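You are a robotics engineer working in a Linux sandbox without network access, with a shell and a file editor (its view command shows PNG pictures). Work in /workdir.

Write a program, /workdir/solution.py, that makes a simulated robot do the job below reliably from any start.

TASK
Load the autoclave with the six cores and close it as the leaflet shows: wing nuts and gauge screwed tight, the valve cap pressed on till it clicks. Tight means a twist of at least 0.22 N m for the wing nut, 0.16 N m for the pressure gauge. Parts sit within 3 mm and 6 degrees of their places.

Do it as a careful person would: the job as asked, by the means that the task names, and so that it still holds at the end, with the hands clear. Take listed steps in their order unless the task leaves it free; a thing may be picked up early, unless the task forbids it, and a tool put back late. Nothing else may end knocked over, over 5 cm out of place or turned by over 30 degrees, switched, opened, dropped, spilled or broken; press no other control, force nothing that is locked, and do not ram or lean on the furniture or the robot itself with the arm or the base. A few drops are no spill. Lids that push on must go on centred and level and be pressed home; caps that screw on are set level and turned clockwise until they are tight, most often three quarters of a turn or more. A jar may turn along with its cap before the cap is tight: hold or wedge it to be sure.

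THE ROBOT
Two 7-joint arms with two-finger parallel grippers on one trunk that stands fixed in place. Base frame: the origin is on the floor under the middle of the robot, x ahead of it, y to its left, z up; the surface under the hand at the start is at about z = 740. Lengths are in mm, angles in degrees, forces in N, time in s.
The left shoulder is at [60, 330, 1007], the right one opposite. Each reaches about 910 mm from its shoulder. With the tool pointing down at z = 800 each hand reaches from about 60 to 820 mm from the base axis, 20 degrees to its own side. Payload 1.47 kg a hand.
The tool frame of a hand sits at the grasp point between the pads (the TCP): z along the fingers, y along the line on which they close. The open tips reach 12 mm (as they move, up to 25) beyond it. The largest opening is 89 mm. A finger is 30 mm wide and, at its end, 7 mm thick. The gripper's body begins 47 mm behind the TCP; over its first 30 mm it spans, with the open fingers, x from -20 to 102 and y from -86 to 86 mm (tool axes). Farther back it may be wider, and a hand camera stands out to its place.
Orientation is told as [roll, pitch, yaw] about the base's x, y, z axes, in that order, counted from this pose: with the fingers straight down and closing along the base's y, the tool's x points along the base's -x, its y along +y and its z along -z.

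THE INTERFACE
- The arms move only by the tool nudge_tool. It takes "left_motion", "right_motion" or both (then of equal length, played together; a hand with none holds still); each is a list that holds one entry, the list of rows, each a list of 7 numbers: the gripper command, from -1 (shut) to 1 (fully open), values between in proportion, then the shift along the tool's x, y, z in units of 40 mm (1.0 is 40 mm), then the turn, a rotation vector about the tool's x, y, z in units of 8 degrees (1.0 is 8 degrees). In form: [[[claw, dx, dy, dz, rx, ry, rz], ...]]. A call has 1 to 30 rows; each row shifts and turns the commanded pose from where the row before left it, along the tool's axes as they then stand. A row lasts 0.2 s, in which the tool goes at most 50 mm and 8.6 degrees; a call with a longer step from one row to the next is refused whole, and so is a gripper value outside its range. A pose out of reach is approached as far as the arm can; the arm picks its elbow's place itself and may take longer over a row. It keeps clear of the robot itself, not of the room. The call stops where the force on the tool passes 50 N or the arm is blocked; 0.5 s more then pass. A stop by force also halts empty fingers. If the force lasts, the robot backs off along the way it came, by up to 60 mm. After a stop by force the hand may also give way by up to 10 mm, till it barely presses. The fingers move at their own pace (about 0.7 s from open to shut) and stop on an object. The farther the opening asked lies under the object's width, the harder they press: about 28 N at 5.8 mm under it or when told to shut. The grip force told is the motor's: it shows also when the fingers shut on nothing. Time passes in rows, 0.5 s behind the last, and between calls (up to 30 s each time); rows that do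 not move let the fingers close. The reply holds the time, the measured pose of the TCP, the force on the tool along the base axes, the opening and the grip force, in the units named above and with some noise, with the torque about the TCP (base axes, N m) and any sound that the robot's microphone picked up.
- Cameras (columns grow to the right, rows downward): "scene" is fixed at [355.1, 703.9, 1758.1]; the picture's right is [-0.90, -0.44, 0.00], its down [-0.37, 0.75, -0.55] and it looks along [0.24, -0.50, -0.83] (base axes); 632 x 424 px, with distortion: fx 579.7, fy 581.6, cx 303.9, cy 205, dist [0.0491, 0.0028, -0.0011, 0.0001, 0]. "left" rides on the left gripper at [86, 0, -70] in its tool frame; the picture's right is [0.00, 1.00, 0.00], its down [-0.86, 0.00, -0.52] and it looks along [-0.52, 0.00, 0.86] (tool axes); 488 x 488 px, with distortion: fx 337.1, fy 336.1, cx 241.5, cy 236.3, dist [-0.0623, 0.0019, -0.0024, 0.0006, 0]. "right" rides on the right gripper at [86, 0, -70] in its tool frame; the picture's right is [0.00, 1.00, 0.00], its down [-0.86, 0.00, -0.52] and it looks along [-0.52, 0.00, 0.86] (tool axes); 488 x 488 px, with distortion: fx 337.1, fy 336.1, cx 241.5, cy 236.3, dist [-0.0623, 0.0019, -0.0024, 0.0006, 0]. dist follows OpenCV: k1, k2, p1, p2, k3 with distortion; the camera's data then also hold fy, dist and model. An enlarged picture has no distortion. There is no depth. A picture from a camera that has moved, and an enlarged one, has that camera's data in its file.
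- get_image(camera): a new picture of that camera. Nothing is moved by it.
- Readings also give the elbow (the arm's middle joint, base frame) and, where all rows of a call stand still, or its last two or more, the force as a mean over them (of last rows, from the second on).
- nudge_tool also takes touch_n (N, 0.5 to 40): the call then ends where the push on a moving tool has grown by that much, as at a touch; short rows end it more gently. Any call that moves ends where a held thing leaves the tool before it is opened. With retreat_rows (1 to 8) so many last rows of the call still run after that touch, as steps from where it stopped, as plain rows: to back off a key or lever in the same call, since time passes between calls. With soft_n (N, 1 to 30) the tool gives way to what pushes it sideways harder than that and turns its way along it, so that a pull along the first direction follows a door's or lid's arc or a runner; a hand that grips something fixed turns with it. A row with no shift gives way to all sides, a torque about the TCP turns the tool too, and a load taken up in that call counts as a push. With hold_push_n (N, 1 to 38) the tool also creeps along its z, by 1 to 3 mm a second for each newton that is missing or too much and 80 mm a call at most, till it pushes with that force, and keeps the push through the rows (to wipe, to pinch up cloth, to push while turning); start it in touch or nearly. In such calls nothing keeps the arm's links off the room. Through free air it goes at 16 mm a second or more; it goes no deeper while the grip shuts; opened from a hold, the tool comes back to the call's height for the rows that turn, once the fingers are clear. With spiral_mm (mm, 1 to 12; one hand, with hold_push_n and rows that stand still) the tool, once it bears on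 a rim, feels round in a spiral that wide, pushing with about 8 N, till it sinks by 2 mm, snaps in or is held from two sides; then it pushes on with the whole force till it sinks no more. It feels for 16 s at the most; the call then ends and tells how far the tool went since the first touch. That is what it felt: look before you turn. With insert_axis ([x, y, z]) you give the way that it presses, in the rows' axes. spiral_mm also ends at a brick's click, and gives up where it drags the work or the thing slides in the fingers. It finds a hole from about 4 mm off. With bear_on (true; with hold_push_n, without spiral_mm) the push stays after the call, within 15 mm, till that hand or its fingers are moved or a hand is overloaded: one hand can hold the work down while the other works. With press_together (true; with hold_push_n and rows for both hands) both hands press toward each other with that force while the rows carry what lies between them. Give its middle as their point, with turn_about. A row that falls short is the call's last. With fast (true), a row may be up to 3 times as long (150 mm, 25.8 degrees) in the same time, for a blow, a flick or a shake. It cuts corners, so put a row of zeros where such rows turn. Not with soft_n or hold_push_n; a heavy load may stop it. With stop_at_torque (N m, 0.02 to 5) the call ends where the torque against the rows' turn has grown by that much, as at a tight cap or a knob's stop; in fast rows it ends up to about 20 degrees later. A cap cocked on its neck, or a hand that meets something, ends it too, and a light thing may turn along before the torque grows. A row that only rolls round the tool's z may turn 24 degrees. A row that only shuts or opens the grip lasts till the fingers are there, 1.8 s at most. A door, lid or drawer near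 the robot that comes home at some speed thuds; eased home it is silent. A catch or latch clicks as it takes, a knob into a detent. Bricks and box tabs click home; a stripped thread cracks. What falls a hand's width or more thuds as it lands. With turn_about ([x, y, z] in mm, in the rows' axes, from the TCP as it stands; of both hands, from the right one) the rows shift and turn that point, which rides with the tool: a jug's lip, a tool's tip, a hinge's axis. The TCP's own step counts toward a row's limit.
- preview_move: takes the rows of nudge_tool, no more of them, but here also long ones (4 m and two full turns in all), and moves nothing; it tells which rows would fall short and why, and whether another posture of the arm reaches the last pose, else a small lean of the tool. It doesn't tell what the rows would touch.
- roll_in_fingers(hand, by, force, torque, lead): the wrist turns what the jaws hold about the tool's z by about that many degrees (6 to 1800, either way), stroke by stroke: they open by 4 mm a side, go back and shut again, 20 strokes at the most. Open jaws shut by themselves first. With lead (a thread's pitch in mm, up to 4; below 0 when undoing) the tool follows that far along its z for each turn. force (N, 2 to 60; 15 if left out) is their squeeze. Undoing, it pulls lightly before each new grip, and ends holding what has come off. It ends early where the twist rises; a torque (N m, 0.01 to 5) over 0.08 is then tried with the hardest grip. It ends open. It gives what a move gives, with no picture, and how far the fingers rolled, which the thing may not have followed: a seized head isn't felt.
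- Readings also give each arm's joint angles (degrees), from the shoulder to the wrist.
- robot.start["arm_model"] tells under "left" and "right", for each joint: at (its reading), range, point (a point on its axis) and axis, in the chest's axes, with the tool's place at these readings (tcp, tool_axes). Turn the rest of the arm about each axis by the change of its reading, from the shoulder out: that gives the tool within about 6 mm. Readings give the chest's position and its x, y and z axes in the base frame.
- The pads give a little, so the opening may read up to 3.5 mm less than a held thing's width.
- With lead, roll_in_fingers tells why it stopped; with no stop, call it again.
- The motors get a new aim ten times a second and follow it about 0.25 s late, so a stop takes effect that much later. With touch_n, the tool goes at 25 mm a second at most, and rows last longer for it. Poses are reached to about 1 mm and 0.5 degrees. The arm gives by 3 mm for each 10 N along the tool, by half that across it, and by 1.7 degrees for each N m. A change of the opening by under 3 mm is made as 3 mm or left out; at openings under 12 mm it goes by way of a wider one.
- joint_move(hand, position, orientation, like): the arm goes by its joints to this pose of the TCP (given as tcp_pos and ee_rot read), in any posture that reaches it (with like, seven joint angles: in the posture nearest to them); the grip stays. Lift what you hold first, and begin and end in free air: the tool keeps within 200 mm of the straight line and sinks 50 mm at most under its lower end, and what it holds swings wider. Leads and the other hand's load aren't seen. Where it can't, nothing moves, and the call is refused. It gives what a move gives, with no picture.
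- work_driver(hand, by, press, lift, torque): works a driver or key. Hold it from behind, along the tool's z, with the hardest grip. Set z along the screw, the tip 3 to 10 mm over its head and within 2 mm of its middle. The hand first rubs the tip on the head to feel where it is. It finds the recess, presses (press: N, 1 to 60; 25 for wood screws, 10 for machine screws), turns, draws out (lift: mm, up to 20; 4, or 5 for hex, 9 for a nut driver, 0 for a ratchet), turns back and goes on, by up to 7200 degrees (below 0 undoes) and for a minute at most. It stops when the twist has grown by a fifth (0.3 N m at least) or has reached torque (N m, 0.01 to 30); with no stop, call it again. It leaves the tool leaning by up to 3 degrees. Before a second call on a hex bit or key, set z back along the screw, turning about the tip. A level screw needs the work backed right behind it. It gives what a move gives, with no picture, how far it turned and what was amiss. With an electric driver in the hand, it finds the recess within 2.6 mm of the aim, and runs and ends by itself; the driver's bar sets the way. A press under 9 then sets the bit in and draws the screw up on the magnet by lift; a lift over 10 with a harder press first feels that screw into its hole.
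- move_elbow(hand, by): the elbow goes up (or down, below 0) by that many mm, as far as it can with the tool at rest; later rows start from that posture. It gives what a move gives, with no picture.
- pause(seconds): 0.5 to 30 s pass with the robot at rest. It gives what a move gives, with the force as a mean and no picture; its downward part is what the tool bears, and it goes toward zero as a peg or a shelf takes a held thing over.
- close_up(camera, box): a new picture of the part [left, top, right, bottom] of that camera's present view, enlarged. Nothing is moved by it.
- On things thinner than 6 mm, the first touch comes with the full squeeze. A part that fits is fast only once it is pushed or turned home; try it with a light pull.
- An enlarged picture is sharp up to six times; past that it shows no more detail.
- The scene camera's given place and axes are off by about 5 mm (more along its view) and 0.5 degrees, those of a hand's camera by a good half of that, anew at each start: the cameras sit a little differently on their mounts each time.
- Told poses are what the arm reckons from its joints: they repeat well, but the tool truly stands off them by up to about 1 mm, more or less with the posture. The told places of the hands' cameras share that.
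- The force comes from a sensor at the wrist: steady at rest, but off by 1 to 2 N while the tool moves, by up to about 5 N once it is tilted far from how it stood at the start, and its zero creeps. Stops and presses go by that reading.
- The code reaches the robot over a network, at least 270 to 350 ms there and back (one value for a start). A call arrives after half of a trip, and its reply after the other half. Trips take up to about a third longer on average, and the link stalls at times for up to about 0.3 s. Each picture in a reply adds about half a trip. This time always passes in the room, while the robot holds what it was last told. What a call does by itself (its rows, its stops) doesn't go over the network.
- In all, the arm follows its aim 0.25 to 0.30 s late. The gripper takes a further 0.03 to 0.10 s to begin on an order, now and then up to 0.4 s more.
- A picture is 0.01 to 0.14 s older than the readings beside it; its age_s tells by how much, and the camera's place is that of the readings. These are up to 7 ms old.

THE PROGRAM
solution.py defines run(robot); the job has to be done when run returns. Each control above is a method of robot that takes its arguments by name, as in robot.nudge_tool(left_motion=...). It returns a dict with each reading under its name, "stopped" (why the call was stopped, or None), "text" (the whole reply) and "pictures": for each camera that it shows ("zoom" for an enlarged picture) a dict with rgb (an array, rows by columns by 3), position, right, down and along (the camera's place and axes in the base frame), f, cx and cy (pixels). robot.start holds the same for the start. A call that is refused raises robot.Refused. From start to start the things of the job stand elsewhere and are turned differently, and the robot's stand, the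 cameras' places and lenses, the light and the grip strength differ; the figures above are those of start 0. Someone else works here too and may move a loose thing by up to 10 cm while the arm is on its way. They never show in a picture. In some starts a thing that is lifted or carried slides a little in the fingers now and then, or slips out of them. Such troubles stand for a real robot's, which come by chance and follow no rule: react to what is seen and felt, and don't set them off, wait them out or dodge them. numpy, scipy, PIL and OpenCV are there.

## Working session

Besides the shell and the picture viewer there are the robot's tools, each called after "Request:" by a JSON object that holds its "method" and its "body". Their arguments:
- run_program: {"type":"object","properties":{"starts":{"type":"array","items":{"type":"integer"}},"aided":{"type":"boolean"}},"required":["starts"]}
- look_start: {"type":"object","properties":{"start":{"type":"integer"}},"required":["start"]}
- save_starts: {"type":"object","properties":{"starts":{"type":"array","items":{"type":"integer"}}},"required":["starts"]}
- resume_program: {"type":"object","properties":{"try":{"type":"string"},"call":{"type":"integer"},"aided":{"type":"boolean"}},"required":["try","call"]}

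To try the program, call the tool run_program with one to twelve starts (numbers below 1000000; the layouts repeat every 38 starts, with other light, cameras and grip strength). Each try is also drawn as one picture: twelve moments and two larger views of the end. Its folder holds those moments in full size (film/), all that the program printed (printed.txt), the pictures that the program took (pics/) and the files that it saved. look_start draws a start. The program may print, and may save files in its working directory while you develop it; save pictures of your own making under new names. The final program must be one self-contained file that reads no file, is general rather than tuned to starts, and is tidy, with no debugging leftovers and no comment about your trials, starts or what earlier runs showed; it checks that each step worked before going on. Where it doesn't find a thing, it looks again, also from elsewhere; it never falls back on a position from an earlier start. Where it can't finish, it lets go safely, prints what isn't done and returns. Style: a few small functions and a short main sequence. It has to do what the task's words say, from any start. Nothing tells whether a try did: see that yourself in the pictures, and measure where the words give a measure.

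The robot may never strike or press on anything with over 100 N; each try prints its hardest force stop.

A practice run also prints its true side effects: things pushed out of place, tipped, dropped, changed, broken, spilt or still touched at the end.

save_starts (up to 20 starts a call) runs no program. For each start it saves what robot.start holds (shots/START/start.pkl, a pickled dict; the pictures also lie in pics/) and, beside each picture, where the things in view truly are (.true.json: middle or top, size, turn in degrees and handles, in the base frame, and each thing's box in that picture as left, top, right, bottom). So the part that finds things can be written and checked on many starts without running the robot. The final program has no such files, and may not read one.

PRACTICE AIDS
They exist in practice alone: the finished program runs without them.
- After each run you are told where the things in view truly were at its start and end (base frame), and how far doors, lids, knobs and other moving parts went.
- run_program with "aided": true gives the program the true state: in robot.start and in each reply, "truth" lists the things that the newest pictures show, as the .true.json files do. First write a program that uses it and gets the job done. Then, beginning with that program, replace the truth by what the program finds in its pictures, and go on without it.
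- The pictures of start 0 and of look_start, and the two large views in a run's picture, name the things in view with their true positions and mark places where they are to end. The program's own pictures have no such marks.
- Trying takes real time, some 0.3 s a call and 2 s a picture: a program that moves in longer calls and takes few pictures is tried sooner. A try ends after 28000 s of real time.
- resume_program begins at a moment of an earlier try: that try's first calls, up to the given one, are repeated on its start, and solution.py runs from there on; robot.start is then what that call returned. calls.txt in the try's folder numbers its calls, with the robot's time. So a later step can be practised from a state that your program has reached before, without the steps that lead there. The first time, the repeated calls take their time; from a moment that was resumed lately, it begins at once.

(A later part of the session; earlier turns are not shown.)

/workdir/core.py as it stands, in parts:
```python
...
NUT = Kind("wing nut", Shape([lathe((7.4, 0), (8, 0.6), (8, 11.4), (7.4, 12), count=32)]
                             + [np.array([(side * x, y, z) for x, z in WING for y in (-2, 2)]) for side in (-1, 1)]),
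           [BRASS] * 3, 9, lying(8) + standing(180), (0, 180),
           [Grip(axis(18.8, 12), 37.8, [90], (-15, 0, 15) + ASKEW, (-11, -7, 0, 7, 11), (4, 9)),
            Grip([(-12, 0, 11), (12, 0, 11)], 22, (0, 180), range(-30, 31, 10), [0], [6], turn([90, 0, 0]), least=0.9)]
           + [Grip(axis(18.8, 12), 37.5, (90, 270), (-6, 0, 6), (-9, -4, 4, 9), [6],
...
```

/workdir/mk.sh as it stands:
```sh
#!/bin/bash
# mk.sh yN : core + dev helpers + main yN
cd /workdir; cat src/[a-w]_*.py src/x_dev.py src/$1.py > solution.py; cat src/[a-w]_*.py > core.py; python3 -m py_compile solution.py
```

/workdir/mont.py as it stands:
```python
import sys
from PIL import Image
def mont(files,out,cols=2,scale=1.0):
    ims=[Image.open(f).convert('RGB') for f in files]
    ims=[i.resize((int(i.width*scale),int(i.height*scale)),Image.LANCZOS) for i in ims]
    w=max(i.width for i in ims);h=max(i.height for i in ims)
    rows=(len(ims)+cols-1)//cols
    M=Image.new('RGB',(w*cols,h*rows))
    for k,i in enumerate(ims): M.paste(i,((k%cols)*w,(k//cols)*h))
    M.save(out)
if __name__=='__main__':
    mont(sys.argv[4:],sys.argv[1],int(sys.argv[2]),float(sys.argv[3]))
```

```bash
cd /workdir; cat src/h_handle.py
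```

```text
# ---------------------------------------------------------------- planning

def squared(kind, frame):
    """A part's pose made exactly upright if it nearly is, or with its x axis level if it lies and that makes no odds."""
    roll = wrap(heading(frame[2]) + 90, 180)
    if slant(frame) < 5:
        return pose(frame[:3, 3]) @ spin(heading(frame[:3, 0]))
    if slant(frame) > 45 and (kind.round or abs(roll) < 9):
        return frame @ spin(roll)
    return frame


def strain(arm, tools, usable):
    """How awkward the usable poses are for the arm; infinite for the rest, and out of reach or by the parked arm."""
    ease, usable = np.full(len(tools), -99.0), usable & (tools[:, 2, 2] < -0.38)
    for back in (0, 200):
        usable &= np.linalg.norm(tools[:, :2, 3] - back * tools[:, :2, 2] - arm.home[:2, 3] * [1, -1], axis=1) > 270
    if usable.any():
        ease[usable] = arm.solve(tools[usable])[1]
    return np.where(ease < -24, np.inf, np.maximum(0, 15 - ease) / 20) + 2 * (1 + tools[:, 2, 2])


def lifted(tools, by):
    return tools + np.multiply.outer(by, pose(UP) - np.eye(4))


def grasps(bench, kind, frame, tight, wide):
    """For each arm and way to hold the part, the best pose to take it from: cost, arm, grip and tool pose."""
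    found = []
    for grip in kind.grips:
        parts = np.tile(squared(kind, frame) @ kind.turns, (len(grip.tools), 1, 1))
        tools, hand = parts @ np.repeat(grip.tools, len(kind.turns), axis=0), hand_points(grip.width, grip.width + 12)
        sunk = np.where(tight > TABLE, tight, TABLE - 3) if grip.shallow else tight
        tools = lifted(tools, np.maximum(0, 1.5 - gaps(sunk, tools, hand)))
        bite = grip.bite(np.linalg.inv(parts) @ raised(tools, 2.5 * grip.shallow))
        cost = 1.5 * (1 - bite) + 0.5 * (gaps(wide, tools, hand) < 1) + bench.doubt * bench.dice.random(len(tools))
        usable = (bite > grip.least) & (np.abs(tools[:, 2, 1]) < 0.4)
        for arm in bench.arms:
            total = cost + np.maximum(*(strain(arm, lifted(tools, by), usable) for by in (0, 110)))
            total = total.reshape(len(grip.tools), -1)
            best = total.argmin(1) + len(kind.turns) * np.arange(len(total))
            found += [(total.flat[i], arm, grip, tools[i], parts[i]) for i in best if np.isfinite(total.flat[i])]
    return sorted(found, key=lambda entry: entry[0])


def landing(reliefs, arm, grip, held, seats, drop):
    """The cost of the best seat for a part so held, that seat, and how far above it the hand may have to let go."""
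    tools, hand = seats @ inverse(held), hand_points(grip.width + 4)
    rise, worst = (np.maximum(-3, 1 - gaps(relief, tools, hand)) for relief in reliefs)
    hover = np.clip(TABLE + 160 - seats[:, 2, 3], 30, 110)
    cost = np.maximum(*(strain(arm, lifted(tools, by), rise < drop) for by in (rise, hover)))
    cost += (rise + 3) / 5 + np.minimum(worst - rise, 15) / 25
    return cost.min(), seats[cost.argmin()], rise[cost.argmin()]


def free_spots(bench, kind, frame, shoulder):
    """Bare places well inside the bench from which the arm with this shoulder takes a part with ease; then one close by."""
    spots = block(range(300, 800, 15), range(-500, 500, 15), [TABLE])
    clear, way = under(bench.room((kind.shape, frame)), spots) - kind.shape.radius, np.linalg.norm(spots - frame[:3, 3], axis=1)
    inside = under(cv2.distanceTransform(np.uint8(bench.top), cv2.DIST_L2, 5), spots)
    cost = (np.abs(np.linalg.norm((spots - shoulder)[:, :2], axis=1) - 480) + way / 3 - 4 * np.minimum(clear, 55)
            - 2 * np.minimum(inside, 170) + 60 * bench.doubt * bench.dice.random(len(spots)) + 1e4 * (clear < 15))
    chosen = []
    for spot in spots[np.argsort(cost)[:np.sum(clear >= 15)]]:
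        if len(chosen) < 6 and all(np.linalg.norm(spot - other) > 90 for other in chosen):
            chosen.append(spot)
    return chosen + [spots[np.argmin(cost + 2 * way)]]


def set_down(kind, spot, yaws, tips):
    """Poses on the bench at this spot, tipped about the part's x axis by so many degrees."""
    tipped = [pose(axes=turn([tip, 0, 0])) for tip in tips]
    return np.array([pose(spot) @ spin(yaw) @ raised(frame, -apply(frame, kind.shape.corners)[:, 2].min())
                     for yaw in yaws for frame in tipped])


def plan(bench, kind, frame, seats):
    """Arm, grip, tool pose, the part's pose and its goals: the seats if one grasp serves, else a place on the bench.

    There the part is stood up if that can be done; a wing nut rights itself from a lean. None if no hand can take it.
    """
    reliefs = [bench.relief(margin, without=(kind.shape, frame)) for margin in (2, 5)]
    options = grasps(bench, kind, frame, *reliefs)
    shoulder = bench.nearest(seats[0, :3, 3] * [1, (-1) ** (bench.relays // 2), 1]).shoulder
    spots = free_spots(bench, kind, frame, shoulder)
    limit = 4 + kind.drop / 5 + bench.relays if bench.doubt < 0.8 or bench.relays else 0
    leans = (0, -27, 27) if kind is NUT else [0]
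    tiers = [(seats, kind.drop * (1 + 0.1 * min(3, bench.relays)), limit)]
    tiers += [(set_down(kind, spot, range(0, 360, 30), leans), 3, 4 + bench.relays) for spot in spots]
    for spot in spots * int(slant(frame) > 45):
        yaws = heading(spot - shoulder) + np.array([-130, -90, -50])
        tiers.append((np.vstack([goal @ kind.turns for goal in set_down(kind, spot, yaws, [90])]), 6, 4))
    for goals, drop, limit in tiers + [(goals, drop, np.inf) for goals, drop, _ in tiers]:
        best, long_way = (limit, None), goals is seats or apart(goals[0], frame) > 40 * limit
        for cost, arm, grip, tool, part in options:
            if cost < best[0] and not (grip.shallow and long_way):
                cost += landing(reliefs, arm, grip, inverse(tool) @ part, goals, drop)[0]
                best = min(best, (cost, (arm, grip, tool, part, goals)), key=lambda entry: entry[0])
        if best[1]:
            log("plan", kind.name, best[1][0].name, "cost", round(best[0], 2), "of", len(options), "direct" if goals is seats else "relay " + desc(goals[0]), "tool", desc(best[1][2]), "in part", desc(inverse(best[1][3]) @ best[1][2]))  #D
            return best[1]
    return None


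# ---------------------------------------------------------------- handling

# Where round its seat a part is tried in turn; x is toward the camera, which sees a held part a little too far off.
SEARCH = np.vstack([np.zeros(3), polar(1.3, [180, 0, 240, 120, 300, 60]), polar(2.6, [150, 210, 90, 270, 30, 330])]) - [0.8, 0, 0]


def line_up(arm, tool, tries=2):
    """Brings the hand right over the pose by its readings, from which the aim drifts off."""
    for _ in range(tries):
        log("    off", arm.pose[:3, 3] - tool[:3, 3])  #D
        arm.aim = arm.pose
        arm.move(raised(tool, max(0, arm.pose[2, 3] - tool[2, 3])))
        if apart(arm.pose, tool) < 0.5:
            break
    log("    off end", arm.pose[:3, 3] - tool[:3, 3])  #D


def lower(arm, tool, step=10):
    """Takes the hand straight down to the pose or to a touch; returns how far short it stayed."""
    line_up(arm, tool)
    if arm.pose[2, 3] - tool[2, 3] <= 8 or step <= 2 or not arm.move(raised(tool, 8), step=step, touch_n=5):
        arm.move(tool, step=2, touch_n=5, rest=1)
    log("    miss", arm.pose[:3, 3] - tool[:3, 3])  #D
    return arm.pose[2, 3] - tool[2, 3]


def steer(arm, tool):
    """Edges the hand closely over the pose; the arm sticks and slips round its aim."""
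    for _ in range(8):
        log("    steer", arm.pose[:3, 3] - tool[:3, 3])  #D
        if apart(arm.pose, tool) < 0.35:
            break
        arm.move(pose(0.6 * (tool - arm.pose)[:3, 3]) @ arm.aim, rest=1)


def let_go(arm, room=5):
    """Eases off if the hand bears on something, opens the jaws a little and takes the hand up, in the plane of its pads."""
    if arm.stopped or arm.pose[2, 3] - arm.aim[2, 3] > 1:
        arm.move(raised(arm.aim, arm.pose[2, 3] - arm.aim[2, 3] + 0.5))
    arm.grip(max(arm.opening, arm.width + room))
    away = pose(35 * (UP - arm.aim[2, 1] * arm.aim[:3, 1]))
    arm.move(away @ arm.aim, step=6)
    arm.move(*arm.drawn_in([away @ arm.aim]))


def tips_over(bench, tools, usable):
    """Takes a shut hand to just above the easiest of the usable poses; returns the arm and that pose."""
    costs = np.array([strain(arm, tools, usable) + 0.3 * (arm is not bench.working) for arm in bench.arms])
    if not np.isfinite(costs.min()):
        raise Trouble("no hand gets there")
    side, index = np.unravel_index(costs.argmin(), costs.shape)
    bench.arms[side].opening = 0
    glide(bench, bench.arms[side], tools[index])
    return bench.arms[side], tools[index]


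def coax(bench, frame, goal):
    """Slides a core that rides on the rim of its ring into the ring, under the shut finger tips."""
    way, outward = polar(7, heading((goal - frame)[:3, 3])), heading(goal[:3, 3] - bench.pot[:3, 3])
    tools = np.array([pose(goal[:3, 3] + polar(1.5, outward, 26), pointing(outward + yaw, tilt)) @ pose([0, 0, -tip_reach(0)])
                      for yaw, tilt in ((180, 9), (0, -9))])
    arm, tool = tips_over(bench, pose(-0.4 * way) @ tools, gaps(bench.relief(1), tools, hand_points(0)) > -2)
    for _ in range(3):
        if 1 < lower(arm, raised(tool, -3), step=2) < 10:
            arm.move(pose(way) @ arm.aim, step=0.4, hold_push_n=5, insert_axis=(-arm.aim[2, :3]).tolist())
            show(arm, "  coaxed")  #D
        arm.move(raised(arm.aim, 8), step=4)
    arm.move(raised(arm.aim, 70), step=10)


def pushes(kind, frame, way, relief, width):
    """Poses from which a hand this far open can move a part this way, and how far down its side the tips then bear.

    An open hand pinches it. A shut one pushes from behind or, where the figure is below 0, stands on top of it.
    """
    centre, bearing, shut = np.append(middle(kind, frame)[:2], TABLE), heading(way), hand_points(0)
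    own, tips = heights([(kind.shape, frame)]), shut[shut[:, 2] > tip_reach(0) - 15]
    back = np.max((centre - apply(frame, kind.shape.corners)) @ polar(1, bearing))
    leans = [np.eye(3)] + [turn(polar(lean, side)) for lean, side in product((15, 24, 40), range(0, 360, 45))]
    behind = [pose(centre - polar(back + gap, bearing) + polar(aside, bearing + 90), lean @ pointing(bearing + yaw))
              for lean, yaw, gap, aside in product(leans, (90, 270), (12, 26), (0, -9, 9, -18, 18)) if not width]
    over = [pose(centre, pointing(yaw, tilt)) @ pose([shift * np.sign(tilt), 0, 0])
            for yaw, tilt, shift in product(range(0, 360, 10), (-45, -25, 0, 14, 19, 30, 45, 55, 65), (15, 9 if width else 21))]
    tools, hand = np.array(behind + over) @ pose([0, 0, -tip_reach(0)]), hand_points(*{0, width})
    clear = [gaps(relief, pose(share * way) @ tools, hand) for share in np.linspace(0, 1, 6)]
    tools = lifted(tools, 2 - np.min(clear + [gaps(cv2.dilate(own, disc(3)), tools, hand_points(width))], axis=0))
    bite = -gaps(cv2.erode(own, disc(1)), pose(polar(0 if width else back + 15, bearing)) @ tools, tips)
    usable = bite > 5 if width else (bite > 2.5) | (gaps(cv2.erode(own, disc(3)), tools, tips) < 3)
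    return tools[usable], np.where(bite > 2.5, np.minimum(bite, 14), -25)[usable]


def shove(bench, kind, frame):
    """Slides a part that no hand can take toward open bench; returns about where it is then."""
    relief, room = bench.relief(2, without=(kind.shape, frame)), bench.room((kind.shape, frame))
    centre, options = middle(kind, frame), []
    for way in polar(np.tile([75, 40], 12), range(0, 360, 15)):
        track = centre + np.outer(np.linspace(0.2, 1, 9), way)
        uphill = under(relief, track).max() > apply(frame, kind.shape.corners)[:, 2].min() + 5
        if uphill or not under(room, track[-1]) or centre[0] + 1.6 * way[0] < min(centre[0], bench.pot[0, 3] - 190):
            continue
        gain = min(under(room, track[-1]), 90) / 12 + np.linalg.norm(way) / 15 - 2 * bench.doubt * bench.dice.random()
        gain += 10 * bool(grasps(bench, kind, pose(0.7 * way) @ frame, relief, relief))
        for width in (0, min(89, 2 * kind.shape.radius + 12)):
            tools, bites = pushes(kind, frame, way, relief, width)
            for arm in bench.arms:
                costs = sum(strain(arm, pose(shift) @ tools, True) for shift in (0 * way, way, 100 * UP)) - bites / 4
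                costs += np.linalg.norm(centre + way - arm.shoulder) / 20 - gain - 2 * bool(width)
                options += [(cost, arm, tool, bite, way, width) for cost, tool, bite in zip(costs, tools, bites)]
    cost, arm, tool, bite, way, width = min(options, key=lambda option: option[0], default=[np.inf] * 6)
    if not np.isfinite(cost):
        raise Trouble(f"the {kind.name} lies where no hand can take it")
    log("shove", kind.name, round(cost, 2), arm.name, desc(tool), way, bite, width)  #D
    arm.opening = width
    glide(bench, arm, tool)
    lower(arm, tool if bite > 0 else raised(tool, -8))
    arm.grip(0)
    manner = {"touch_n": 12} if bite > 0 else {"hold_push_n": 5, "insert_axis": (-arm.aim[2, :3]).tolist()}
    arm.move(pose(way) @ arm.aim, step=3, **manner)
    show(arm, "  shoved")  #D
    arm.move(pose(2 * UP - 0.1 * way) @ arm.aim, step=3)
    let_go(arm, 12)
    return pose(0.8 * way) @ frame


def take(bench, kind, frame, seats):
    """Grips the part; returns the arm, the grip, the part's pose in the hand and where it can go. None if no hand can."""
    for _ in range(3):
        choice = plan(bench, kind, frame, seats)
        if choice is None:
            return None
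        arm, grip, tool, part, goals = choice
        arm.opening = grip.width + 12
        glide(bench, arm, tool)
        arm.move(rest=1)
        view = snap(arm, middle(kind, frame), kind.shape.radius + 20, bench.things())
        seen, share = fit([view], kind.shape, frame, (2, 2, 0.3, 0.5, 0.5, 3))
        log("  hover", desc(seen), round(share, 2))  #D
        drawn(view, (kind.shape, seen), name="hover_" + kind.name)  #D
        if share < 0.3:
            raise Trouble(f"the {kind.name} has moved")
        shift, frame = pose(middle(kind, seen) - middle(kind, frame)), seen
        if np.linalg.norm(shift[:3, 3]) < 2.5:
            break
    short = lower(arm, shift @ tool)
    if short > 3 + grip.shallow:
        show(arm, "  down")  #D
        raise Trouble(f"something is in the way of the {kind.name}")
    if short > 0.6 and not arm.stopped:
        arm.move(raised(arm.aim, -short), touch_n=5)
    arm.grip(0)
    show(arm, "  shut")  #D
    if abs(arm.width - grip.width) > 4:
        raise Trouble(f"the jaws have missed the {kind.name}")
    bench.spent.append((None, middle(kind, frame)))
    bench.ground = bench.cleared(kind.shape, frame)
    return arm, grip, inverse(arm.pose) @ shift @ part, goals


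def in_hand(bench, arm, kind, held):
    """Sees how the part now lies in the hand and, if the pot is in view, where exactly that stands."""
    arm.move(rest=1)
    start = arm.pose @ held
    view = snap(arm, middle(kind, start), kind.shape.radius + 15, bench.things())
    if arm.width > 3 and len(kind.shape.outline(view, start)[0]) < 60:
        log("  hidden in hand")  #D
        return held
    turned = [start @ spin(by) for by in ([0] if kind.round else (0, -5, 5, -12, 12))]
    swung = [nudged(start, by * np.eye(6)[4], kind.shape.middle, arm.pose[:3, :3]) for by in (-12, 12)]
    firm, slid = (max((fit([view], kind.shape, frame, spread, reach, arm.pose[:3, :3]) for frame in frames), key=lambda entry: entry[1])
                  for frames, spread, reach in ((turned, (1.5, 1, 0.03, 2, 0.1, 6), 3), (turned + swung, (1.5, 1, 3, 2, 6, 6), 6)))
    frame, share = slid if slid[1] > firm[1] + 0.1 else firm
    if kind.round:
        frame = frame @ spin(-heading((inverse(start) @ frame)[:3, 0]))
    log("    firm", desc(inverse(arm.pose) @ firm[0]), round(firm[1], 2), "slid", desc(inverse(arm.pose) @ slid[0]), round(slid[1], 2))  #D
    log("  in hand", desc(held), "->", desc(inverse(arm.pose) @ frame), round(share, 2))  #D
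    drawn(view, (kind.shape, frame), name="hand_" + kind.name)  #D
    if share < 0.3 or arm.width < 3:
        raise Trouble(f"the {kind.name} is not in the hand as it should be")
    if apart(frame, bench.pot) < 100:
        refit_pot(bench, arm, (kind.shape, frame))
    return inverse(arm.pose) @ frame


def deliver(bench, arm, kind, grip, held, goals, drop, slack):
    """Lifts the part and sets it down on the best of the goals, trying round it where it sticks. Returns that goal."""
    if arm.move(raised(arm.aim, 25), step=10):
        raise Trouble(f"the {kind.name} did not come up")
    reliefs, seats = [bench.relief(margin) for margin in (2, 5)], inverse(bench.pot) @ goals
    for _ in range(3):
        _, goal, rise = landing(reliefs, arm, grip, held, bench.pot @ seats, drop + 20)
        glide(bench, arm, goal @ inverse(held), apply(held, kind.shape.corners))
        seat, before, held = inverse(bench.pot) @ goal, held, in_hand(bench, arm, kind, held)
        if np.abs(apply(held, kind.shape.corners) - apply(before, kind.shape.corners)).max() < 3:
            break
    first = held
    for offset in apply(spin(heading(arm.aim[:3, 0])), SEARCH[:3 if kind is CORE else None]):
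        goal = bench.pot @ seat
        tool = pose(offset) @ goal @ inverse(held)
        halts = [height for height in (rise + 25, rise) if 3 < height < arm.pose[2, 3] - tool[2, 3] - 10]
        if all(lower(arm, raised(tool, height), step=3) < 2 for height in halts):
            lower(arm, raised(tool, -5), step=2)
        gap = arm.pose[2, 3] - tool[2, 3]
        show(arm, f"  set: rise {rise:.1f} gap {gap:.1f} part {desc(arm.pose @ held)} goal {desc(goal)}")  #D
        if abs(arm.width - grip.width) > 4:
            raise Trouble(f"the {kind.name} has left the hand")
        if gap < -3:
            raise Trouble(f"the {kind.name} has not met its seat")
        if gap < max(1.3 * rise + 1, slack):
            if min(rise, gap) > 3:
                arm.move(raised(arm.aim, 0.8), rest=1)
                steer(arm, raised(tool, gap + 1))
            return goal
        arm.move(raised(arm.aim, 5))
        held = in_hand(bench, arm, kind, first)
    raise Trouble(f"the {kind.name} does not go down")


def carry(bench, kind, frame, seats):
    """Takes the part to a seat, or to a better place on the bench; returns where. In trouble it puts it back."""
    taken = take(bench, kind, frame, seats)
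    if taken is None:
        return shove(bench, kind, frame), False
    arm, grip, held, goals = taken
    source = arm.pose
    for hand in bench.arms:
        hand.heard = ""
    try:
        goal = deliver(bench, arm, kind, grip, held, goals, *((kind.drop, kind.slack) if goals is seats else (3, 4)))
    except Trouble:
        arm.move(rest=3)
        if arm.width > 3:
            glide(bench, arm, source, apply(held, kind.shape.corners))
            lower(arm, source, step=2)
        raise
    let_go(arm, 5 if goals is seats else 12)
    bench.relays += goals is not seats
    return goal, goals is seats
```

```bash
cd /workdir; cat > t23.py <<'E'
from core import *
from scipy.spatial import ConvexHull
def stable(kind, com):
    pts=kind.shape.corners
    h=ConvexHull(pts)
    eq=h.equations.round(3)
    groups={}
    for e,s in zip(eq,h.simplices): groups.setdefault(tuple(e),[]).extend(s)
    out=[]
    for e,idx in groups.items():
        n=np.array(e[:3]); d=e[3]
        P=pts[list(set(idx))]
        u=np.cross(n,[0.3,0.5,0.8]);u/=np.linalg.norm(u);v=np.cross(n,u)
        Q=np.c_[P@u,P@v]; c=np.array([com@u,com@v])
        try: hh=ConvexHull(Q)
        except Exception: continue
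        m=-(hh.equations[:,:2]@c+hh.equations[:,2]).max()
        if m>-0.7: out.append((round(m,2),n.round(2),round(-(n@com+d),2),round(hh.volume,1), round(np.degrees(np.arccos(-n[2])),1)))
    for o in sorted(out,key=lambda o:-o[0]): print(o)
# centre of mass
def com(kind):
    rng=np.random.default_rng(0)
    lo,hi=kind.shape.corners.min(0),kind.shape.corners.max(0)
    p=rng.uniform(lo,hi,(400000,3))
    ins=np.zeros(len(p),bool)
    for f in kind.shape.faces: ins|=((p@f[:,:3].T+f[:,3])<=0).all(1)
    return p[ins].mean(0)
for k in (NUT,):
    c=com(k); print(k.name,c); c[:2]=0
    stable(k,c)
E
./mk.sh y9; python3 t23.py; ls runs | tail -5; ls runs/048*/ | head -40
```

```text
wing nut [-2.96403640e-02  7.98882227e-04  8.45560810e+00]
(np.float64(7.36), array([-0., -0., -1.]), np.float64(8.46), 170.9, np.float64(0.0))
(np.float64(2.0), array([-0., -0.,  1.]), np.float64(13.44), 96.0, np.float64(180.0))
(np.float64(0.99), array([0.  , 0.87, 0.5 ]), np.float64(8.41), 145.1, np.float64(119.7))
(np.float64(0.99), array([-0.  , -0.87,  0.5 ]), np.float64(8.41), 145.1, np.float64(119.7))
(np.float64(0.78), array([-0.1, -1. ,  0. ]), np.float64(7.96), 16.9, np.float64(90.0))
(np.float64(0.78), array([-0.29, -0.96,  0.  ]), np.float64(7.96), 16.9, np.float64(90.0))
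(np.float64(0.78), array([0.1, 1. , 0. ]), np.float64(7.96), 16.9, np.float64(90.0))
(np.float64(0.78), array([0.29, 0.96, 0.  ]), np.float64(7.96), 16.9, np.float64(90.0))
(np.float64(0.78), array([ 0.1, -1. , -0. ]), np.float64(7.96), 16.9, np.float64(90.0))
(np.float64(0.78), array([ 0.29, -0.96, -0.  ]), np.float64(7.96), 16.9, np.float64(90.0))
(np.float64(0.78), array([-0.1,  1. , -0. ]), np.float64(7.96), 16.9, np.float64(90.0))
(np.float64(0.78), array([-0.29,  0.96,  0.  ]), np.float64(7.96), 16.9, np.float64(90.0))
(np.float64(0.74), array([-0.86,  0.  ,  0.51]), np.float64(21.53), 12.6, np.float64(120.7))
(np.float64(0.74), array([0.86, 0.  , 0.51]), np.float64(21.53), 12.6, np.float64(120.7))
(np.float64(0.22), array([-0.52, -0.48, -0.71]), np.float64(11.21), 3.0, np.float64(45.0))
(np.float64(0.22), array([ 0.52,  0.48, -0.71]), np.float64(11.21), 3.0, np.float64(45.0))
(np.float64(0.22), array([ 0.52, -0.48, -0.71]), np.float64(11.21), 3.0, np.float64(45.0))
(np.float64(0.22), array([-0.52,  0.48, -0.71]), np.float64(11.21), 3.0, np.float64(45.0))
(np.float64(0.07), array([-0.09, -0.92,  0.39]), np.float64(8.48), 8.6, np.float64(113.0))
(np.float64(0.07), array([-0.09,  0.92,  0.39]), np.float64(8.48), 8.6, np.float64(113.0))
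(np.float64(0.07), array([0.09, 0.92, 0.39]), np.float64(8.48), 8.6, np.float64(113.0))
(np.float64(0.07), array([ 0.09, -0.92,  0.39]), np.float64(8.48), 8.6, np.float64(113.0))
(np.float64(0.06), array([ 0.51,  0.42, -0.75]), np.float64(11.22), 3.1, np.float64(41.3))
(np.float64(0.06), array([-0.51, -0.42, -0.75]), np.float64(11.22), 3.1, np.float64(41.3))
(np.float64(0.06), array([ 0.51, -0.42, -0.75]), np.float64(11.22), 3.1, np.float64(41.3))
(np.float64(0.06), array([-0.51,  0.42, -0.75]), np.float64(11.22), 3.1, np.float64(41.3))
(np.float64(0.05), array([-0.07, -0.7 , -0.7 ]), np.float64(11.18), 1.3, np.float64(45.2))
(np.float64(0.05), array([-0.21, -0.68, -0.7 ]), np.float64(11.18), 1.3, np.float64(45.2))
(np.float64(0.05), array([-0.33, -0.62, -0.7 ]), np.float64(11.18), 1.3, np.float64(45.2))
(np.float64(0.05), array([ 0.33,  0.62, -0.7 ]), np.float64(11.18), 1.3, np.float64(45.2))
(np.float64(0.05), array([ 0.33, -0.62, -0.7 ]), np.float64(11.18), 1.3, np.float64(45.2))
(np.float64(0.05), array([-0.33,  0.62, -0.7 ]), np.float64(11.18), 1.3, np.float64(45.2))
(np.float64(0.05), array([ 0.07,  0.7 , -0.7 ]), np.float64(11.18), 1.3, np.float64(45.2))
(np.float64(0.05), array([ 0.21,  0.68, -0.7 ]), np.float64(11.18), 1.3, np.float64(45.2))
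(np.float64(0.05), array([ 0.07, -0.7 , -0.7 ]), np.float64(11.18), 1.3, np.float64(45.2))
(np.float64(0.05), array([ 0.21, -0.68, -0.7 ]), np.float64(11.18), 1.3, np.float64(45.2))
(np.float64(0.05), array([-0.07,  0.7 , -0.7 ]), np.float64(11.18), 1.3, np.float64(45.2))
(np.float64(0.05), array([-0.21,  0.68, -0.7 ]), np.float64(11.18), 1.3, np.float64(45.2))
(np.float64(0.04), array([-0.45, -0.55, -0.7 ]), np.float64(11.18), 1.3, np.float64(45.2))
(np.float64(0.04), array([ 0.45,  0.55, -0.7 ]), np.float64(11.18), 1.3, np.float64(45.2))
(np.float64(0.04), array([ 0.45, -0.55, -0.7 ]), np.float64(11.18), 1.3, np.float64(45.2))
(np.float64(0.04), array([-0.45,  0.55, -0.7 ]), np.float64(11.18), 1.3, np.float64(45.2))
(np.float64(-0.52), array([ 0.32, -0.95,  0.  ]), np.float64(7.98), 147.3, np.float64(90.0))
(np.float64(-0.52), array([-0.32, -0.95, -0.  ]), np.float64(7.98), 147.3, np.float64(90.0))
(np.float64(-0.52), array([ 0.32,  0.95, -0.  ]), np.float64(7.98), 147.3, np.float64(90.0))
(np.float64(-0.52), array([-0.32,  0.95,  0.  ]), np.float64(7.98), 147.3, np.float64(90.0))
(np.float64(-0.58), array([-0.04,  0.88,  0.46]), np.float64(8.45), 34.2, np.float64(117.7))
(np.float64(-0.58), array([0.04, 0.88, 0.46]), np.float64(8.45), 34.2, np.float64(117.7))
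(np.float64(-0.58), array([-0.04, -0.88,  0.46]), np.float64(8.45), 34.2, np.float64(117.7))
(np.float64(-0.58), array([ 0.04, -0.88,  0.46]), np.float64(8.45), 34.2, np.float64(117.7))
(np.float64(-0.67), array([ 0.52,  0.  , -0.85]), np.float64(11.07), 10.8, np.float64(31.4))
(np.float64(-0.67), array([-0.52, -0.  , -0.85]), np.float64(11.07), 10.8, np.float64(31.4))
047_start5
047_start6
047_start8
048_start15
048_start16
runs/048_start15/:
0087_look_wingnut.jpg
0090_hover_wingnut.jpg
0100_hand_wingnut.jpg
0117_look_wingnut.jpg
0133_look_wingnut.jpg
0151_look_wingnut.jpg
0159_look_seal.jpg
0162_hover_seal.jpg
0170_hand_seal.jpg
0186_look_seal.jpg
0189_hover_seal.jpg
0198_hand_seal.jpg
0214_look_seal.jpg
0217_hover_seal.jpg
0227_hand_seal.jpg
0243_look_seal.jpg
0246_hover_seal.jpg
0254_hand_seal.jpg
0267_none_seal.jpg
0270_none_seal.jpg
0273_none_seal.jpg
0278_none_seal.jpg
0284_none_seal.jpg
0289_none_seal.jpg
0328_look_seal.jpg
0331_hover_seal.jpg
0339_hand_seal.jpg
0353_none_seal.jpg
0356_none_seal.jpg
0359_none_seal.jpg
0364_none_seal.jpg
0369_none_seal.jpg
0374_none_seal.jpg
0379_none_seal.jpg
0415_none_seal.jpg
0420_none_seal.jpg
0425_none_seal.jpg
0428_none_seal.jpg
0431_none_seal.jpg
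```

```bash
cd /workdir; ls runs/048_start16 | grep -v '^0' ; ls runs/048_start16/ | grep -E '^01[6-9]|^02[0-3]'; grep -n -E "inspect|fit|level|shove|plan|Trouble|TROUBLE" runs/048_start16/printed.txt | cut -c1-220 | head -60; cat src/y15.py
```

```text
calls.txt
film
film.png
log.txt
pics
printed.txt
solution.py
0160_look_wingnut.jpg
0178_look_wingnut.jpg
0194_look_wingnut.jpg
0203_look_wingnut.jpg
0211_look_seal.jpg
0214_hover_seal.jpg
0223_hand_seal.jpg
0238_look_seal.jpg


def run(robot):
    bench = Bench(Counted(robot))
    find_pot(bench)
    def put(kind, seats):
        near = None
        for _ in range(4):
            goal, done = carry(bench, kind, find(bench, kind, near), seats)
            near = middle(kind, goal)
            if done: return near
    for kind, spot, tips in ((NUT, [880, -470, TABLE], [90]), (SEAL, [865, -500, TABLE], [0]), (GAUGE, [900, -400, TABLE], [90])):
        try:
            bench.relays = 3
            SEAL.grips[1].shallow = False
            near = put(kind, set_down(kind, spot, range(0, 360, 15), tips))
            SEAL.grips[1].shallow = True
            bench.relays = 0
            log("PUT", kind.name, near)
            if kind is SEAL:
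                goal, done = carry(bench, kind, find(bench, kind, near), bench.pot @ ANY_TURN)
                find(bench, kind, middle(kind, goal))
            else:
                for _ in range(2):
                    near = middle(kind, shove(bench, kind, find(bench, kind, near)))
                find(bench, kind, near)
        except (Trouble, Lost) as e:
            log("TROUBLE", e)
            let_go(bench.working)
    bench.working.park()
```

```bash
cd /workdir; grep -n -E "inspect|fit|level|shove|plan|Trouble|TROUBLE|PUT" runs/048_start16/log.txt | cut -c1-220 | head -50; python3 mont.py v/a.png 4 0.5 runs/048_start16/0160_look_wingnut.jpg runs/048_start16/0178_look_wingnut.jpg runs/048_start16/0194_look_wingnut.jpg runs/048_start16/0203_look_wingnut.jpg; cat off.py; ls runs/048_start16/pics | wc -l
```

```text
4:  83 inspect wing nut [ 823.22 -231.7   748.  ] score 0.81 [822.2 -243.7 748.0 sl90.0@90 hx180.0]
5:  86   fit [822.7 -243.7 748.6 sl90.3@91 hx-179.3] 0.83
6:  86 shove wing nut 12.66 right [828.1 -229.5 769.5 sl161.0@30 hx30.0] [-75.   0.   0.] 14.0 53.13
10:  92   shoved right [753.1 -231.9 769.1 sl161.0@31 hx30.3] err [ 0.02 -2.37 -0.42] w 16.9 F [1.6 0.2 3.2] T [-0.01 -0.01 -0.01] clock: 176.1
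11:  99 inspect wing nut [ 762.55 -232.72  748.52] score 0.81 [750.6 -241.7 748.0 sl90.0@90 hx180.0]
12: 102     level [750.1 -242.8 750.7 sl90.0@92 hx-178.2] 0.42 loose [0.74, 0.39, 0.43, 0.73, 0.73, 0.37, 0.36, 0.38, 0.34, 0.39, 0.45, 0.24, 0.73, 0.43, 0.44, 0.46, 0.73, 0.26]
13: 102   fit [750.1 -242.5 747.7 sl91.7@89 hx179.9] 0.74
14: 102 plan wing nut right cost 1.63 of 20 relay [750.0 -230.0 740.0 sl0.0@0 hx0.0] tool [747.4 -217.6 766.6 sl170.1@-11 hx89.3] in part [3.3 -19.6 24.3 sl90.0@98 hx53.6]
31: 128 inspect wing nut [ 752.49 -225.69  753.12] score 0.56 [748.5 -232.7 740.0 sl0.0@0 hx150.0]
32: 131   fit [748.3 -232.2 740.7 sl0.5@166 hx147.4] 0.85
33: 131 plan wing nut right cost 2.76 of 68 direct tool [737.4 -249.2 767.3 sl125.0@57 hx57.4] in part [-0.0 20.1 26.6 sl125.0@-90 hx-90.0]
49: 153 PUT wing nut [ 872.26 -462.26  748.  ]
50: 157 inspect wing nut [ 872.26 -462.26  748.  ] score 0.84 [879.0 -471.0 748.0 sl90.0@135 hx-135.0]
51: 160     level [878.9 -471.8 748.7 sl90.0@136 hx-134.4] 0.49 loose [0.73, 0.7, 0.58, 0.76, 0.73, 0.54, 0.73, 0.72, 0.57, 0.74, 0.74, 0.36, 0.71, 0.72, 0.58, 0.74, 0.77, 0.57]
52: 160   fit [879.1 -471.0 747.2 sl89.0@136 hx-134.6] 0.77
53: 160 shove wing nut 23.49 right [867.1 -464.0 770.2 sl150.0@10 hx10.0] [-75.   0.   0.] 13.39 53.13
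58: 167   shoved right [791.3 -464.0 770.0 sl150.0@10 hx10.1] err [-0.83  0.04 -0.23] w 17.6 F [ 1.9 -0.1  2.7] T [ 0.02  0.   -0.02] clock: 372.2
59: 174 inspect wing nut [ 811.24 -463.31  747.41] score 0.77 [811.7 -465.8 748.0 sl90.0@120 hx-150.0]
61: 178     level [815.0 -462.2 748.2 sl90.1@135 hx-134.7] 0.37 loose [0.44, 0.34, 0.36, 0.44, 0.87, 0.31, 0.31, 0.28, 0.36, 0.36, 0.4, 0.32, 0.3, 0.24, 0.3, 0.4, 0.36, 0.32]
62: 178   fit [812.4 -463.9 753.3 sl119.8@126 hx-144.0] 0.87
63: 178 shove wing nut 8.73 right [809.3 -457.7 768.9 sl166.0@-30 hx-30.0] [-75.   0.   0.] 14.0 53.13
67: 184   shoved right [736.3 -457.9 771.8 sl166.0@-30 hx-30.2] err [ 1.98 -0.21  2.94] w 4.3 F [1.6 0.1 4.1] T [ 0.06  0.1  -0.03] clock: 443.2
68: 191 inspect wing nut [ 746.78 -456.22  747.89] score 0.66 [722.8 -447.2 740.0 sl0.0@0 hx150.0]
69: 194     level [722.5 -444.2 744.7 sl0.1@-33 hx139.6] 0.31 loose [0.38, 0.35, 0.27, 0.3, 0.28, 0.44, 0.31, 0.34, 0.34, 0.29, 0.27, 0.4, 0.29, 0.36, 0.33, 0.32, 0.31, 0.24]
70: 194   fit [724.2 -448.3 751.6 sl2.0@-174 hx136.8] 0.44
71: 197 inspect wing nut [ 823.22 -231.7   748.  ] score 0.89 [794.7 -340.2 748.0 sl90.0@150 hx-120.0]
72: 200 inspect wing nut [ 785.22 -334.7   748.  ] score 0.82 [793.7 -340.2 748.0 sl90.0@150 hx-120.0]
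73: 203   fit [793.8 -340.2 748.3 sl90.1@149 hx-121.2] 0.84
74: 208 inspect seal [761.48 433.77 744.  ] score 0.71 [761.5 433.8 740.0 sl0.0@0 hx0.0]
75: 211   fit [761.5 433.2 740.3 sl0.2@167 hx-1.1] 0.82
76: 211 plan seal left cost 1.0 of 12 relay [735.0 445.0 740.0 sl0.0@0 hx0.0] tool [715.0 461.3 766.3 sl180.0@0 hx-121.1] in part [0.0 54.3 26.0 sl180.0@0 hx-180.0]
92: 235 inspect seal [735. 445. 744.] score 0.71 [735.0 447.0 740.0 sl0.0@0 hx0.0]
93: 238   fit [735.9 446.1 740.4 sl0.1@159 hx-0.4] 0.82
94: 238 plan seal left cost 1.0 of 12 relay [750.0 415.0 740.0 sl0.0@0 hx0.0] tool [689.0 473.6 766.4 sl180.0@0 hx-120.4] in part [0.0 54.3 26.0 sl180.0@0 hx-180.0]
112: 264 inspect seal [750. 415. 744.] score 0.7 [752.0 417.0 740.0 sl0.0@0 hx0.0]
113: 267   fit [751.2 416.4 740.3 sl0.1@160 hx-2.1] 0.8
114: 267 plan seal left cost 1.0 of 12 relay [750.0 415.0 740.0 sl0.0@0 hx0.0] tool [705.2 445.3 766.2 sl180.0@0 hx-122.1] in part [0.0 54.3 26.0 sl180.0@0 hx-180.0]
130: 291 inspect seal [750. 415. 744.] score 0.71 [750.0 417.0 740.0 sl0.0@0 hx0.0]
131: 294     level [750.5 416.5 740.6 sl0.2@140 hx-0.5] 0.79 loose [0.73, 0.48, 0.64, 0.53, 0.74, 0.73, 0.73, 0.48, 0.65, 0.51, 0.43, 0.74]
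132: 294   fit [750.5 416.5 740.6 sl0.2@140 hx-0.5] 0.79
133: 294 plan seal left cost 1.0 of 12 relay [735.0 430.0 740.0 sl0.0@0 hx0.0] tool [703.8 444.1 766.6 sl180.0@0 hx-120.5] in part [-0.0 54.3 26.0 sl180.0@0 hx180.0]
149: 315 PUT seal None
150: 320 inspect seal [698.  -82.5 740. ] nothing
151: 325 inspect seal [789.25 174.96 740.  ] nothing
152: 328 inspect seal [485.78 171.97 740.  ] nothing
153: 333 inspect seal [ 765.26 -103.67  740.  ] nothing
154: 338 inspect seal [448.74  71.83 740.  ] nothing
155: 341 inspect seal [575.07 272.85 740.  ] nothing
156: 377 inspect seal [734.44 431.18 744.  ] score 0.7 [734.4 431.2 740.0 sl0.0@0 hx0.0]
157: 380   fit [735.0 431.2 740.5 sl0.2@164 hx-0.4] 0.8
"""offline: bench from a pickle"""
import os,sys,time,pickle,core
from core import *
np.set_printoptions(precision=1,suppress=True,linewidth=200)
def desc(T): return f"[{T[0,3]:.0f} {T[1,3]:.0f} {T[2,3]:.0f} sl{slant(T):.0f}@{heading(T[:3,2]):.0f} hx{heading(T[:3,0]):.0f}]"
core.log=print;core.desc=desc;core.show=lambda *a:0
class Rb: start=pickle.load(open('/workdir/shots/0/start.pkl','rb'));Refused=Exception
def load(path):
    bench=Bench(Rb);D=pickle.load(open(path,'rb'));bench.pot=D['pot'];bench.fitted=[({k.name:k for k in KINDS}[n].shape,f) for n,f in D['fitted']]
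    bench.ground=D['ground'].astype(np.float32);bench.bulky=D['bulky'];bench.top=D.get('top',bench.top);bench.roof=D.get('roof',bench.roof).astype(np.float32);bench.working=[a for a in bench.arms if a.name==D['working']][0]
    for a,x in zip(bench.arms,D['arms']): a.mount,a.tint,a.opening,a.aim=x;a.pose=a.aim
    return bench
def picture(relief,path='v/a.png',marks=()):
    im=cv2.applyColorMap(np.uint8(np.clip((relief-TABLE)*2.2,0,255)),cv2.COLORMAP_JET)
    for m in marks: cv2.circle(im,(int(m[1]-CORNER[1]),int(m[0]-CORNER[0])),5,(255,255,255),-1)
    cv2.imwrite(path,cv2.resize(im[::-1,::-1],None,fx=.6,fy=.6))
316
```

View /workdir/v/a.png

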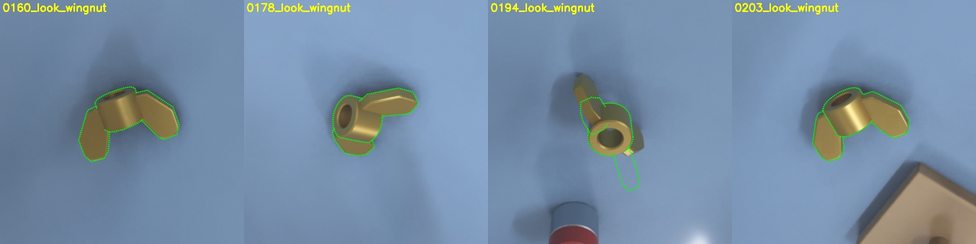

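```bash
cd /workdir; cat t22.py; cat t6.py; cat src/c_view.py | sed -n 1,88p; ls runs/048_start16/pics | sed -n 95,125p
```

```text
from off import *
import sv
ims=[]
for s in (0,2,7,12):
    D=sv.data(s);A,S,C=sv.views(D);b=Bench(Rb);t=time.time()
    for v in S: b.note(v)
    print(time.time()-t,len(S))
    b.pot=pose([{0:547,2:497,7:597,12:549}[s],{0:59,2:10,7:9,12:10}[s],840])
    r=b.lowest_way();im=cv2.applyColorMap(np.uint8(np.clip((r-TABLE)*2.2,0,255)),cv2.COLORMAP_JET);im[(b.ground>BOARD)]//=2
    ims.append(cv2.resize(im[::-1,::-1][150:900,100:1400],None,fx=.38,fy=.38))
cv2.imwrite('v/a.png',np.vstack([np.hstack(ims[:2]),np.hstack(ims[2:])]))
"""planner coverage with random poses: t6.py kind count"""
import os,sys,time,pickle,core
from core import *
LOGS=[]
core.log=lambda *a:LOGS.append(a)
def desc(T): return f"[{T[0,3]:.0f} {T[1,3]:.0f} {T[2,3]:.0f} sl{slant(T):.0f}@{heading(T[:3,2]):.0f} hx{heading(T[:3,0]):.0f}]"
core.desc=desc
class Rb: start=pickle.load(open('shots/0/start.pkl','rb'));Refused=Exception
name,count=sys.argv[1],int(sys.argv[2]);rng=np.random.default_rng(int(sys.argv[3]) if len(sys.argv)>3 else 0)
RIM=name=='rim';name='gauge' if RIM else name;CP={'capl':lying(11)[0],'capu':lying(26,tip=(180,0,0))[0],'corel':lying(14)[0]}.get(name);name={'capl':'cap','capu':'cap','corel':'low'}.get(name,name);ROLL=name=='rolled';name='nut' if ROLL else name
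def stage(name):
    F=[(CARRIER,pose(-80*UP))];k=rng.integers(3)
    if name=='carrier': return CARRIER,[],pose(-80*UP)@CARRIER.turns
    if name=='low': return CORE,F+[(CORE,pose(r-76*UP)) for r in RINGS[:k]],pose(RINGS[k]-76*UP)@ANY_TURN
    if name=='shelf': return SHELF,F,pose(-46*UP)@SHELF.turns
    F+=[(SHELF,pose(-46*UP))]
    if name=='high': return CORE,F+[(CORE,pose(r-43*UP)) for r in RINGS[:k]],pose(RINGS[k]-43*UP)@ANY_TURN
    if name=='seal': return SEAL,F,SEAL.turns
    F=[(SEAL,pose())]
    if name=='lid': return LID,F,pose(8*UP)@spin(-90)@LID.turns
    F+=[(LID,pose(8*UP)@spin(-90))];k=rng.integers(4)
    F+=[(WASHER,pose(s+14*UP)) for s in STUDS]
    if name=='nut': return NUT,F+[(NUT,pose(s+19*UP)@spin(rng.uniform(0,180))) for s in STUDS[:k]],pose(STUDS[k]+26.5*UP)@ANY_TURN
    F+=[(NUT,pose(s+19*UP)@spin(rng.uniform(0,180))) for s in STUDS]
    if name=='gauge': return GAUGE,F,pose(44.5*UP)@ANY_TURN
    F+=[(GAUGE,pose(40*UP)@spin(rng.uniform(0,180)))]
    return CAP,F,pose(polar(36,-90,20.5))@ANY_TURN
for i in range(count):
    b=Bench(Rb);b.ground[:]=TABLE;b.pot=pose([rng.choice([497,547,597,647]),rng.choice([-91,-41,9,59,109]),840])
    kind,F,seats=stage(name);b.fitted=[(k.shape,f) for k,f in F];side=1 if name in('carrier','low','high','shelf','seal') else -1
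    R=cv2.distanceTransform(np.uint8(heights(b.things())==TABLE),cv2.DIST_L2,5)
    while True:
        p=np.array([b.pot[0,3]+rng.uniform(-215,230),b.pot[1,3]+side*rng.uniform(-90,480),TABLE])
        if under(R,p)>kind.shape.radius*(.8 if kind.shape.radius>40 else 1)+4 and np.linalg.norm((p-b.nearest(p).shoulder)[:2])<860: break
    if os.environ.get('FAR'): p=np.array([60,330*side,TABLE])+polar(rng.uniform(790,870),rng.uniform(-8,8))
    if os.environ.get('NEAR'): p=b.pot[:3,3]+polar(rng.uniform(85,135),rng.uniform(0,360));p[2]=TABLE if under(R,p)>12 else 756 if under(heights(b.things()),p)==756 and max(abs(p-b.pot[:3,3])[:2])<80 else TABLE;p=p+0 if under(R,p)>12 or p[2]>TABLE else p+(p-b.pot[:3,3])*[.25,.25,0]
    rest=(lying(8)[0]@spin(rng.choice([-18.8,18.8])*ROLL) if kind is NUT else lying(11)[0] if kind is GAUGE else np.eye(4));rest=lying(10,tip=(0,71,0))[0] if RIM else rest if CP is None else CP;rest=spin(rng.uniform(0,360))@rest
    fr=pose([*(p-apply(rest,kind.shape.middle))[:2],p[2]])@rest;t=time.time();out=[]
    for hop in range(6):
        ch=plan(b,kind,fr,S:=b.pot@seats)
        if ch is None:
            core.glide=lambda *a:None;core.let_go=lambda *a:None;core.lower=lambda *a:9;core.show=lambda *a:0;Arm.move=lambda *a,**k:0
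            try: fr=shove(b,kind,fr)
            except Trouble: out.append('FAIL');break
            L=LOGS[-1];out.append(f'SHOVE {L[2]} {L[3][0]} {L[4][L[4].index("sl"):]} {L[5][:2].round()} b{L[6]:.0f} w{L[7]:.0f}');continue
        arm,grip,tool,part,goals=ch
        c,goal,rise=landing([b.relief(m) for m in (2,5)],arm,grip,inverse(tool)@part,goals,kind.drop if goals is S else 3)
        h=inverse(part)@tool
        out.append(f"{arm.name[0]} g{kind.grips.index(grip)} c{LOGS[-1][4]:.1f} t{180-slant(tool):.0f}/{180-slant(goal@h):.0f} r{rise:.0f}"+(f" d{24-apply(h,[0,0,tip_reach(28)])[2]:.0f}" if kind is CORE else ""))
        if goals is S: break
        fr=goal;b.relays+=1
        if kind is NUT: fr=fr@spin(18.8) if slant(fr)>45 else pose([*fr[:2,3],TABLE])@spin(heading(fr[:3,0]));out[-1]+=' LIE' if slant(fr)>45 else ' UP%.0f'%slant(goal)
    else: out.append('LOOP')
    print(b.pot[:2,3],p[:2].round(),round(np.linalg.norm((p-b.nearest(p).shoulder)[:2])),' | '.join(out),f'{time.time()-t:.0f}s',flush=True)


# ---------------------------------------------------------------- pictures

CAMERA = pose([86, 0, -70], np.array([[0, 1, 0], [-0.857, 0, -0.515], [-0.515, 0, 0.857]]).T)
GREY, BRASS, RED, BARE, WOOD = range(5)


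def ramp(values, low, high):
    return np.clip((values - low) / (high - low), 0, 1)


def fill(image, corners, value):
    """Paints the convex hull of the corners, which are given as row and column."""
    cv2.fillConvexPoly(image, cv2.convexHull(np.round(16 * corners[:, 1::-1]).astype(np.int32)), float(value), shift=4)


def disc(radius):
    return cv2.getStructuringElement(cv2.MORPH_ELLIPSE, (2 * int(radius) + 1,) * 2)


class View:
    """An undistorted picture from a hand's camera, with the things that may hide others in it."""

    def __init__(self, picture, arm, blockers=()):
        u, _, v = np.linalg.svd(np.column_stack([picture["right"], picture["down"], picture["along"]]))
        self.arm, self.told = arm, pose(picture["position"], u @ v)
        self.focal, self.centre = picture["f"], np.array([picture["cx"], picture["cy"]])
        self.rgb = cv2.GaussianBlur(picture["rgb"].astype(np.float32), (0, 0), 0.8)
        self.blockers = [(fingers(arm.width), arm.pose), *blockers]
        self.colours = self.sort_colours()

    @property
    def camera(self):
        return self.told @ self.arm.mount

    def rebase(self, frame):
        """From now on the view is reckoned in the axes of this frame."""
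        self.told = inverse(frame) @ self.told
        self.blockers = [(shape, inverse(frame) @ where) for shape, where in self.blockers]

    def scale(self, point):
        """Pixels to the mm at this point."""
        return self.focal / max(20, apply(inverse(self.camera), point)[2])

    def project(self, points):
        local = apply(inverse(self.camera), points)
        return self.centre + self.focal * local[..., :2] / np.maximum(local[..., 2:], 1)

    def sort_colours(self):
        """How surely each pixel is grey, brass, red, bare bench or wood. The blue bench gives the colour cast."""
        red, green, blue = np.log(self.rgb + 8).transpose(2, 0, 1)
        hues = np.dstack([red - blue, green - (red + blue) / 2])
        if self.arm.tint is None:
            self.arm.tint = np.median(hues[hues[..., 0] <= np.percentile(hues[..., 0], 50)], axis=0)
        warmth, yellow = (hues - self.arm.tint).transpose(2, 0, 1)
        bare, warm = ramp(warmth, 0.21, 0.13), ramp(warmth, 0.42, 0.56)
        brass, red = warm * ramp(yellow, 0.045, 0.085), warm * ramp(yellow, -0.06, -0.14)
        shown = np.ones(warmth.shape, np.float32)
        for shape, frame in self.blockers:
            for solid in shape.solids:
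                fill(shown, self.project(apply(frame, solid))[:, ::-1], 0)
        return np.dstack([1 - bare - warm, brass, red, bare, warm - brass - red]) * cv2.erode(shown, disc(4))[..., None]

    def plan(self, colour, corner, size, cell=1):
        """A colour as it lies on a level grid whose rows run along x from the corner."""
        steps = self.camera[:3, :3].T @ np.column_stack([[0, cell, 0], [cell, 0, 0], corner - self.camera[:3, 3]])
        lens = np.array([[self.focal, 0, self.centre[0]], [0, self.focal, self.centre[1]], [0, 0, 1]])
        return cv2.warpPerspective(self.colours[..., colour].astype(np.float32), lens @ steps, size[::-1],
                                   flags=cv2.INTER_LINEAR | cv2.WARP_INVERSE_MAP)


def snap(arm, point=None, radius=None, blockers=()):
    """A picture from the hand's camera, enlarged round a point if one is given."""
    box = [0, 0, 488, 488]
    if radius:
        x, y, depth = apply(inverse(arm.pose @ CAMERA @ arm.mount), point)
        half = np.clip(337 * radius / depth, 41, 243)
        u, v = np.clip([241.5 + 337 * x / depth, 236.3 + 337 * y / depth], half, 487 - half)
        box = [int(edge) for edge in (u - half, v - half, u + half, v + half)]
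    return View(arm.robot.close_up(camera=arm.name, box=box)["pictures"]["zoom"], arm, blockers)


def viewpoint(arm, point, distance, wrist, tilt, lean=0):
    """The tool pose that centres the point in the camera, leaning away from the shoulder by so many degrees."""
    bearing = heading(point - arm.shoulder)
    axes = turn(polar(lean, bearing - 90)) @ pointing(bearing + wrist, tilt)
    return pose(point - axes @ apply(CAMERA, [0, 0, distance]), axes)
261_zoom.json
261_zoom.png
274_zoom.json
274_zoom.png
277_zoom.json
277_zoom.png
280_zoom.json
280_zoom.png
289_zoom.json
289_zoom.png
304_zoom.json
304_zoom.png
307_zoom.json
307_zoom.png
311_zoom.json
311_zoom.png
319_zoom.json
319_zoom.png
333_zoom.json
333_zoom.png
336_zoom.json
336_zoom.png
339_zoom.json
339_zoom.png
347_zoom.json
347_zoom.png
363_zoom.json
363_zoom.png
369_zoom.json
369_zoom.png
372_zoom.json
```

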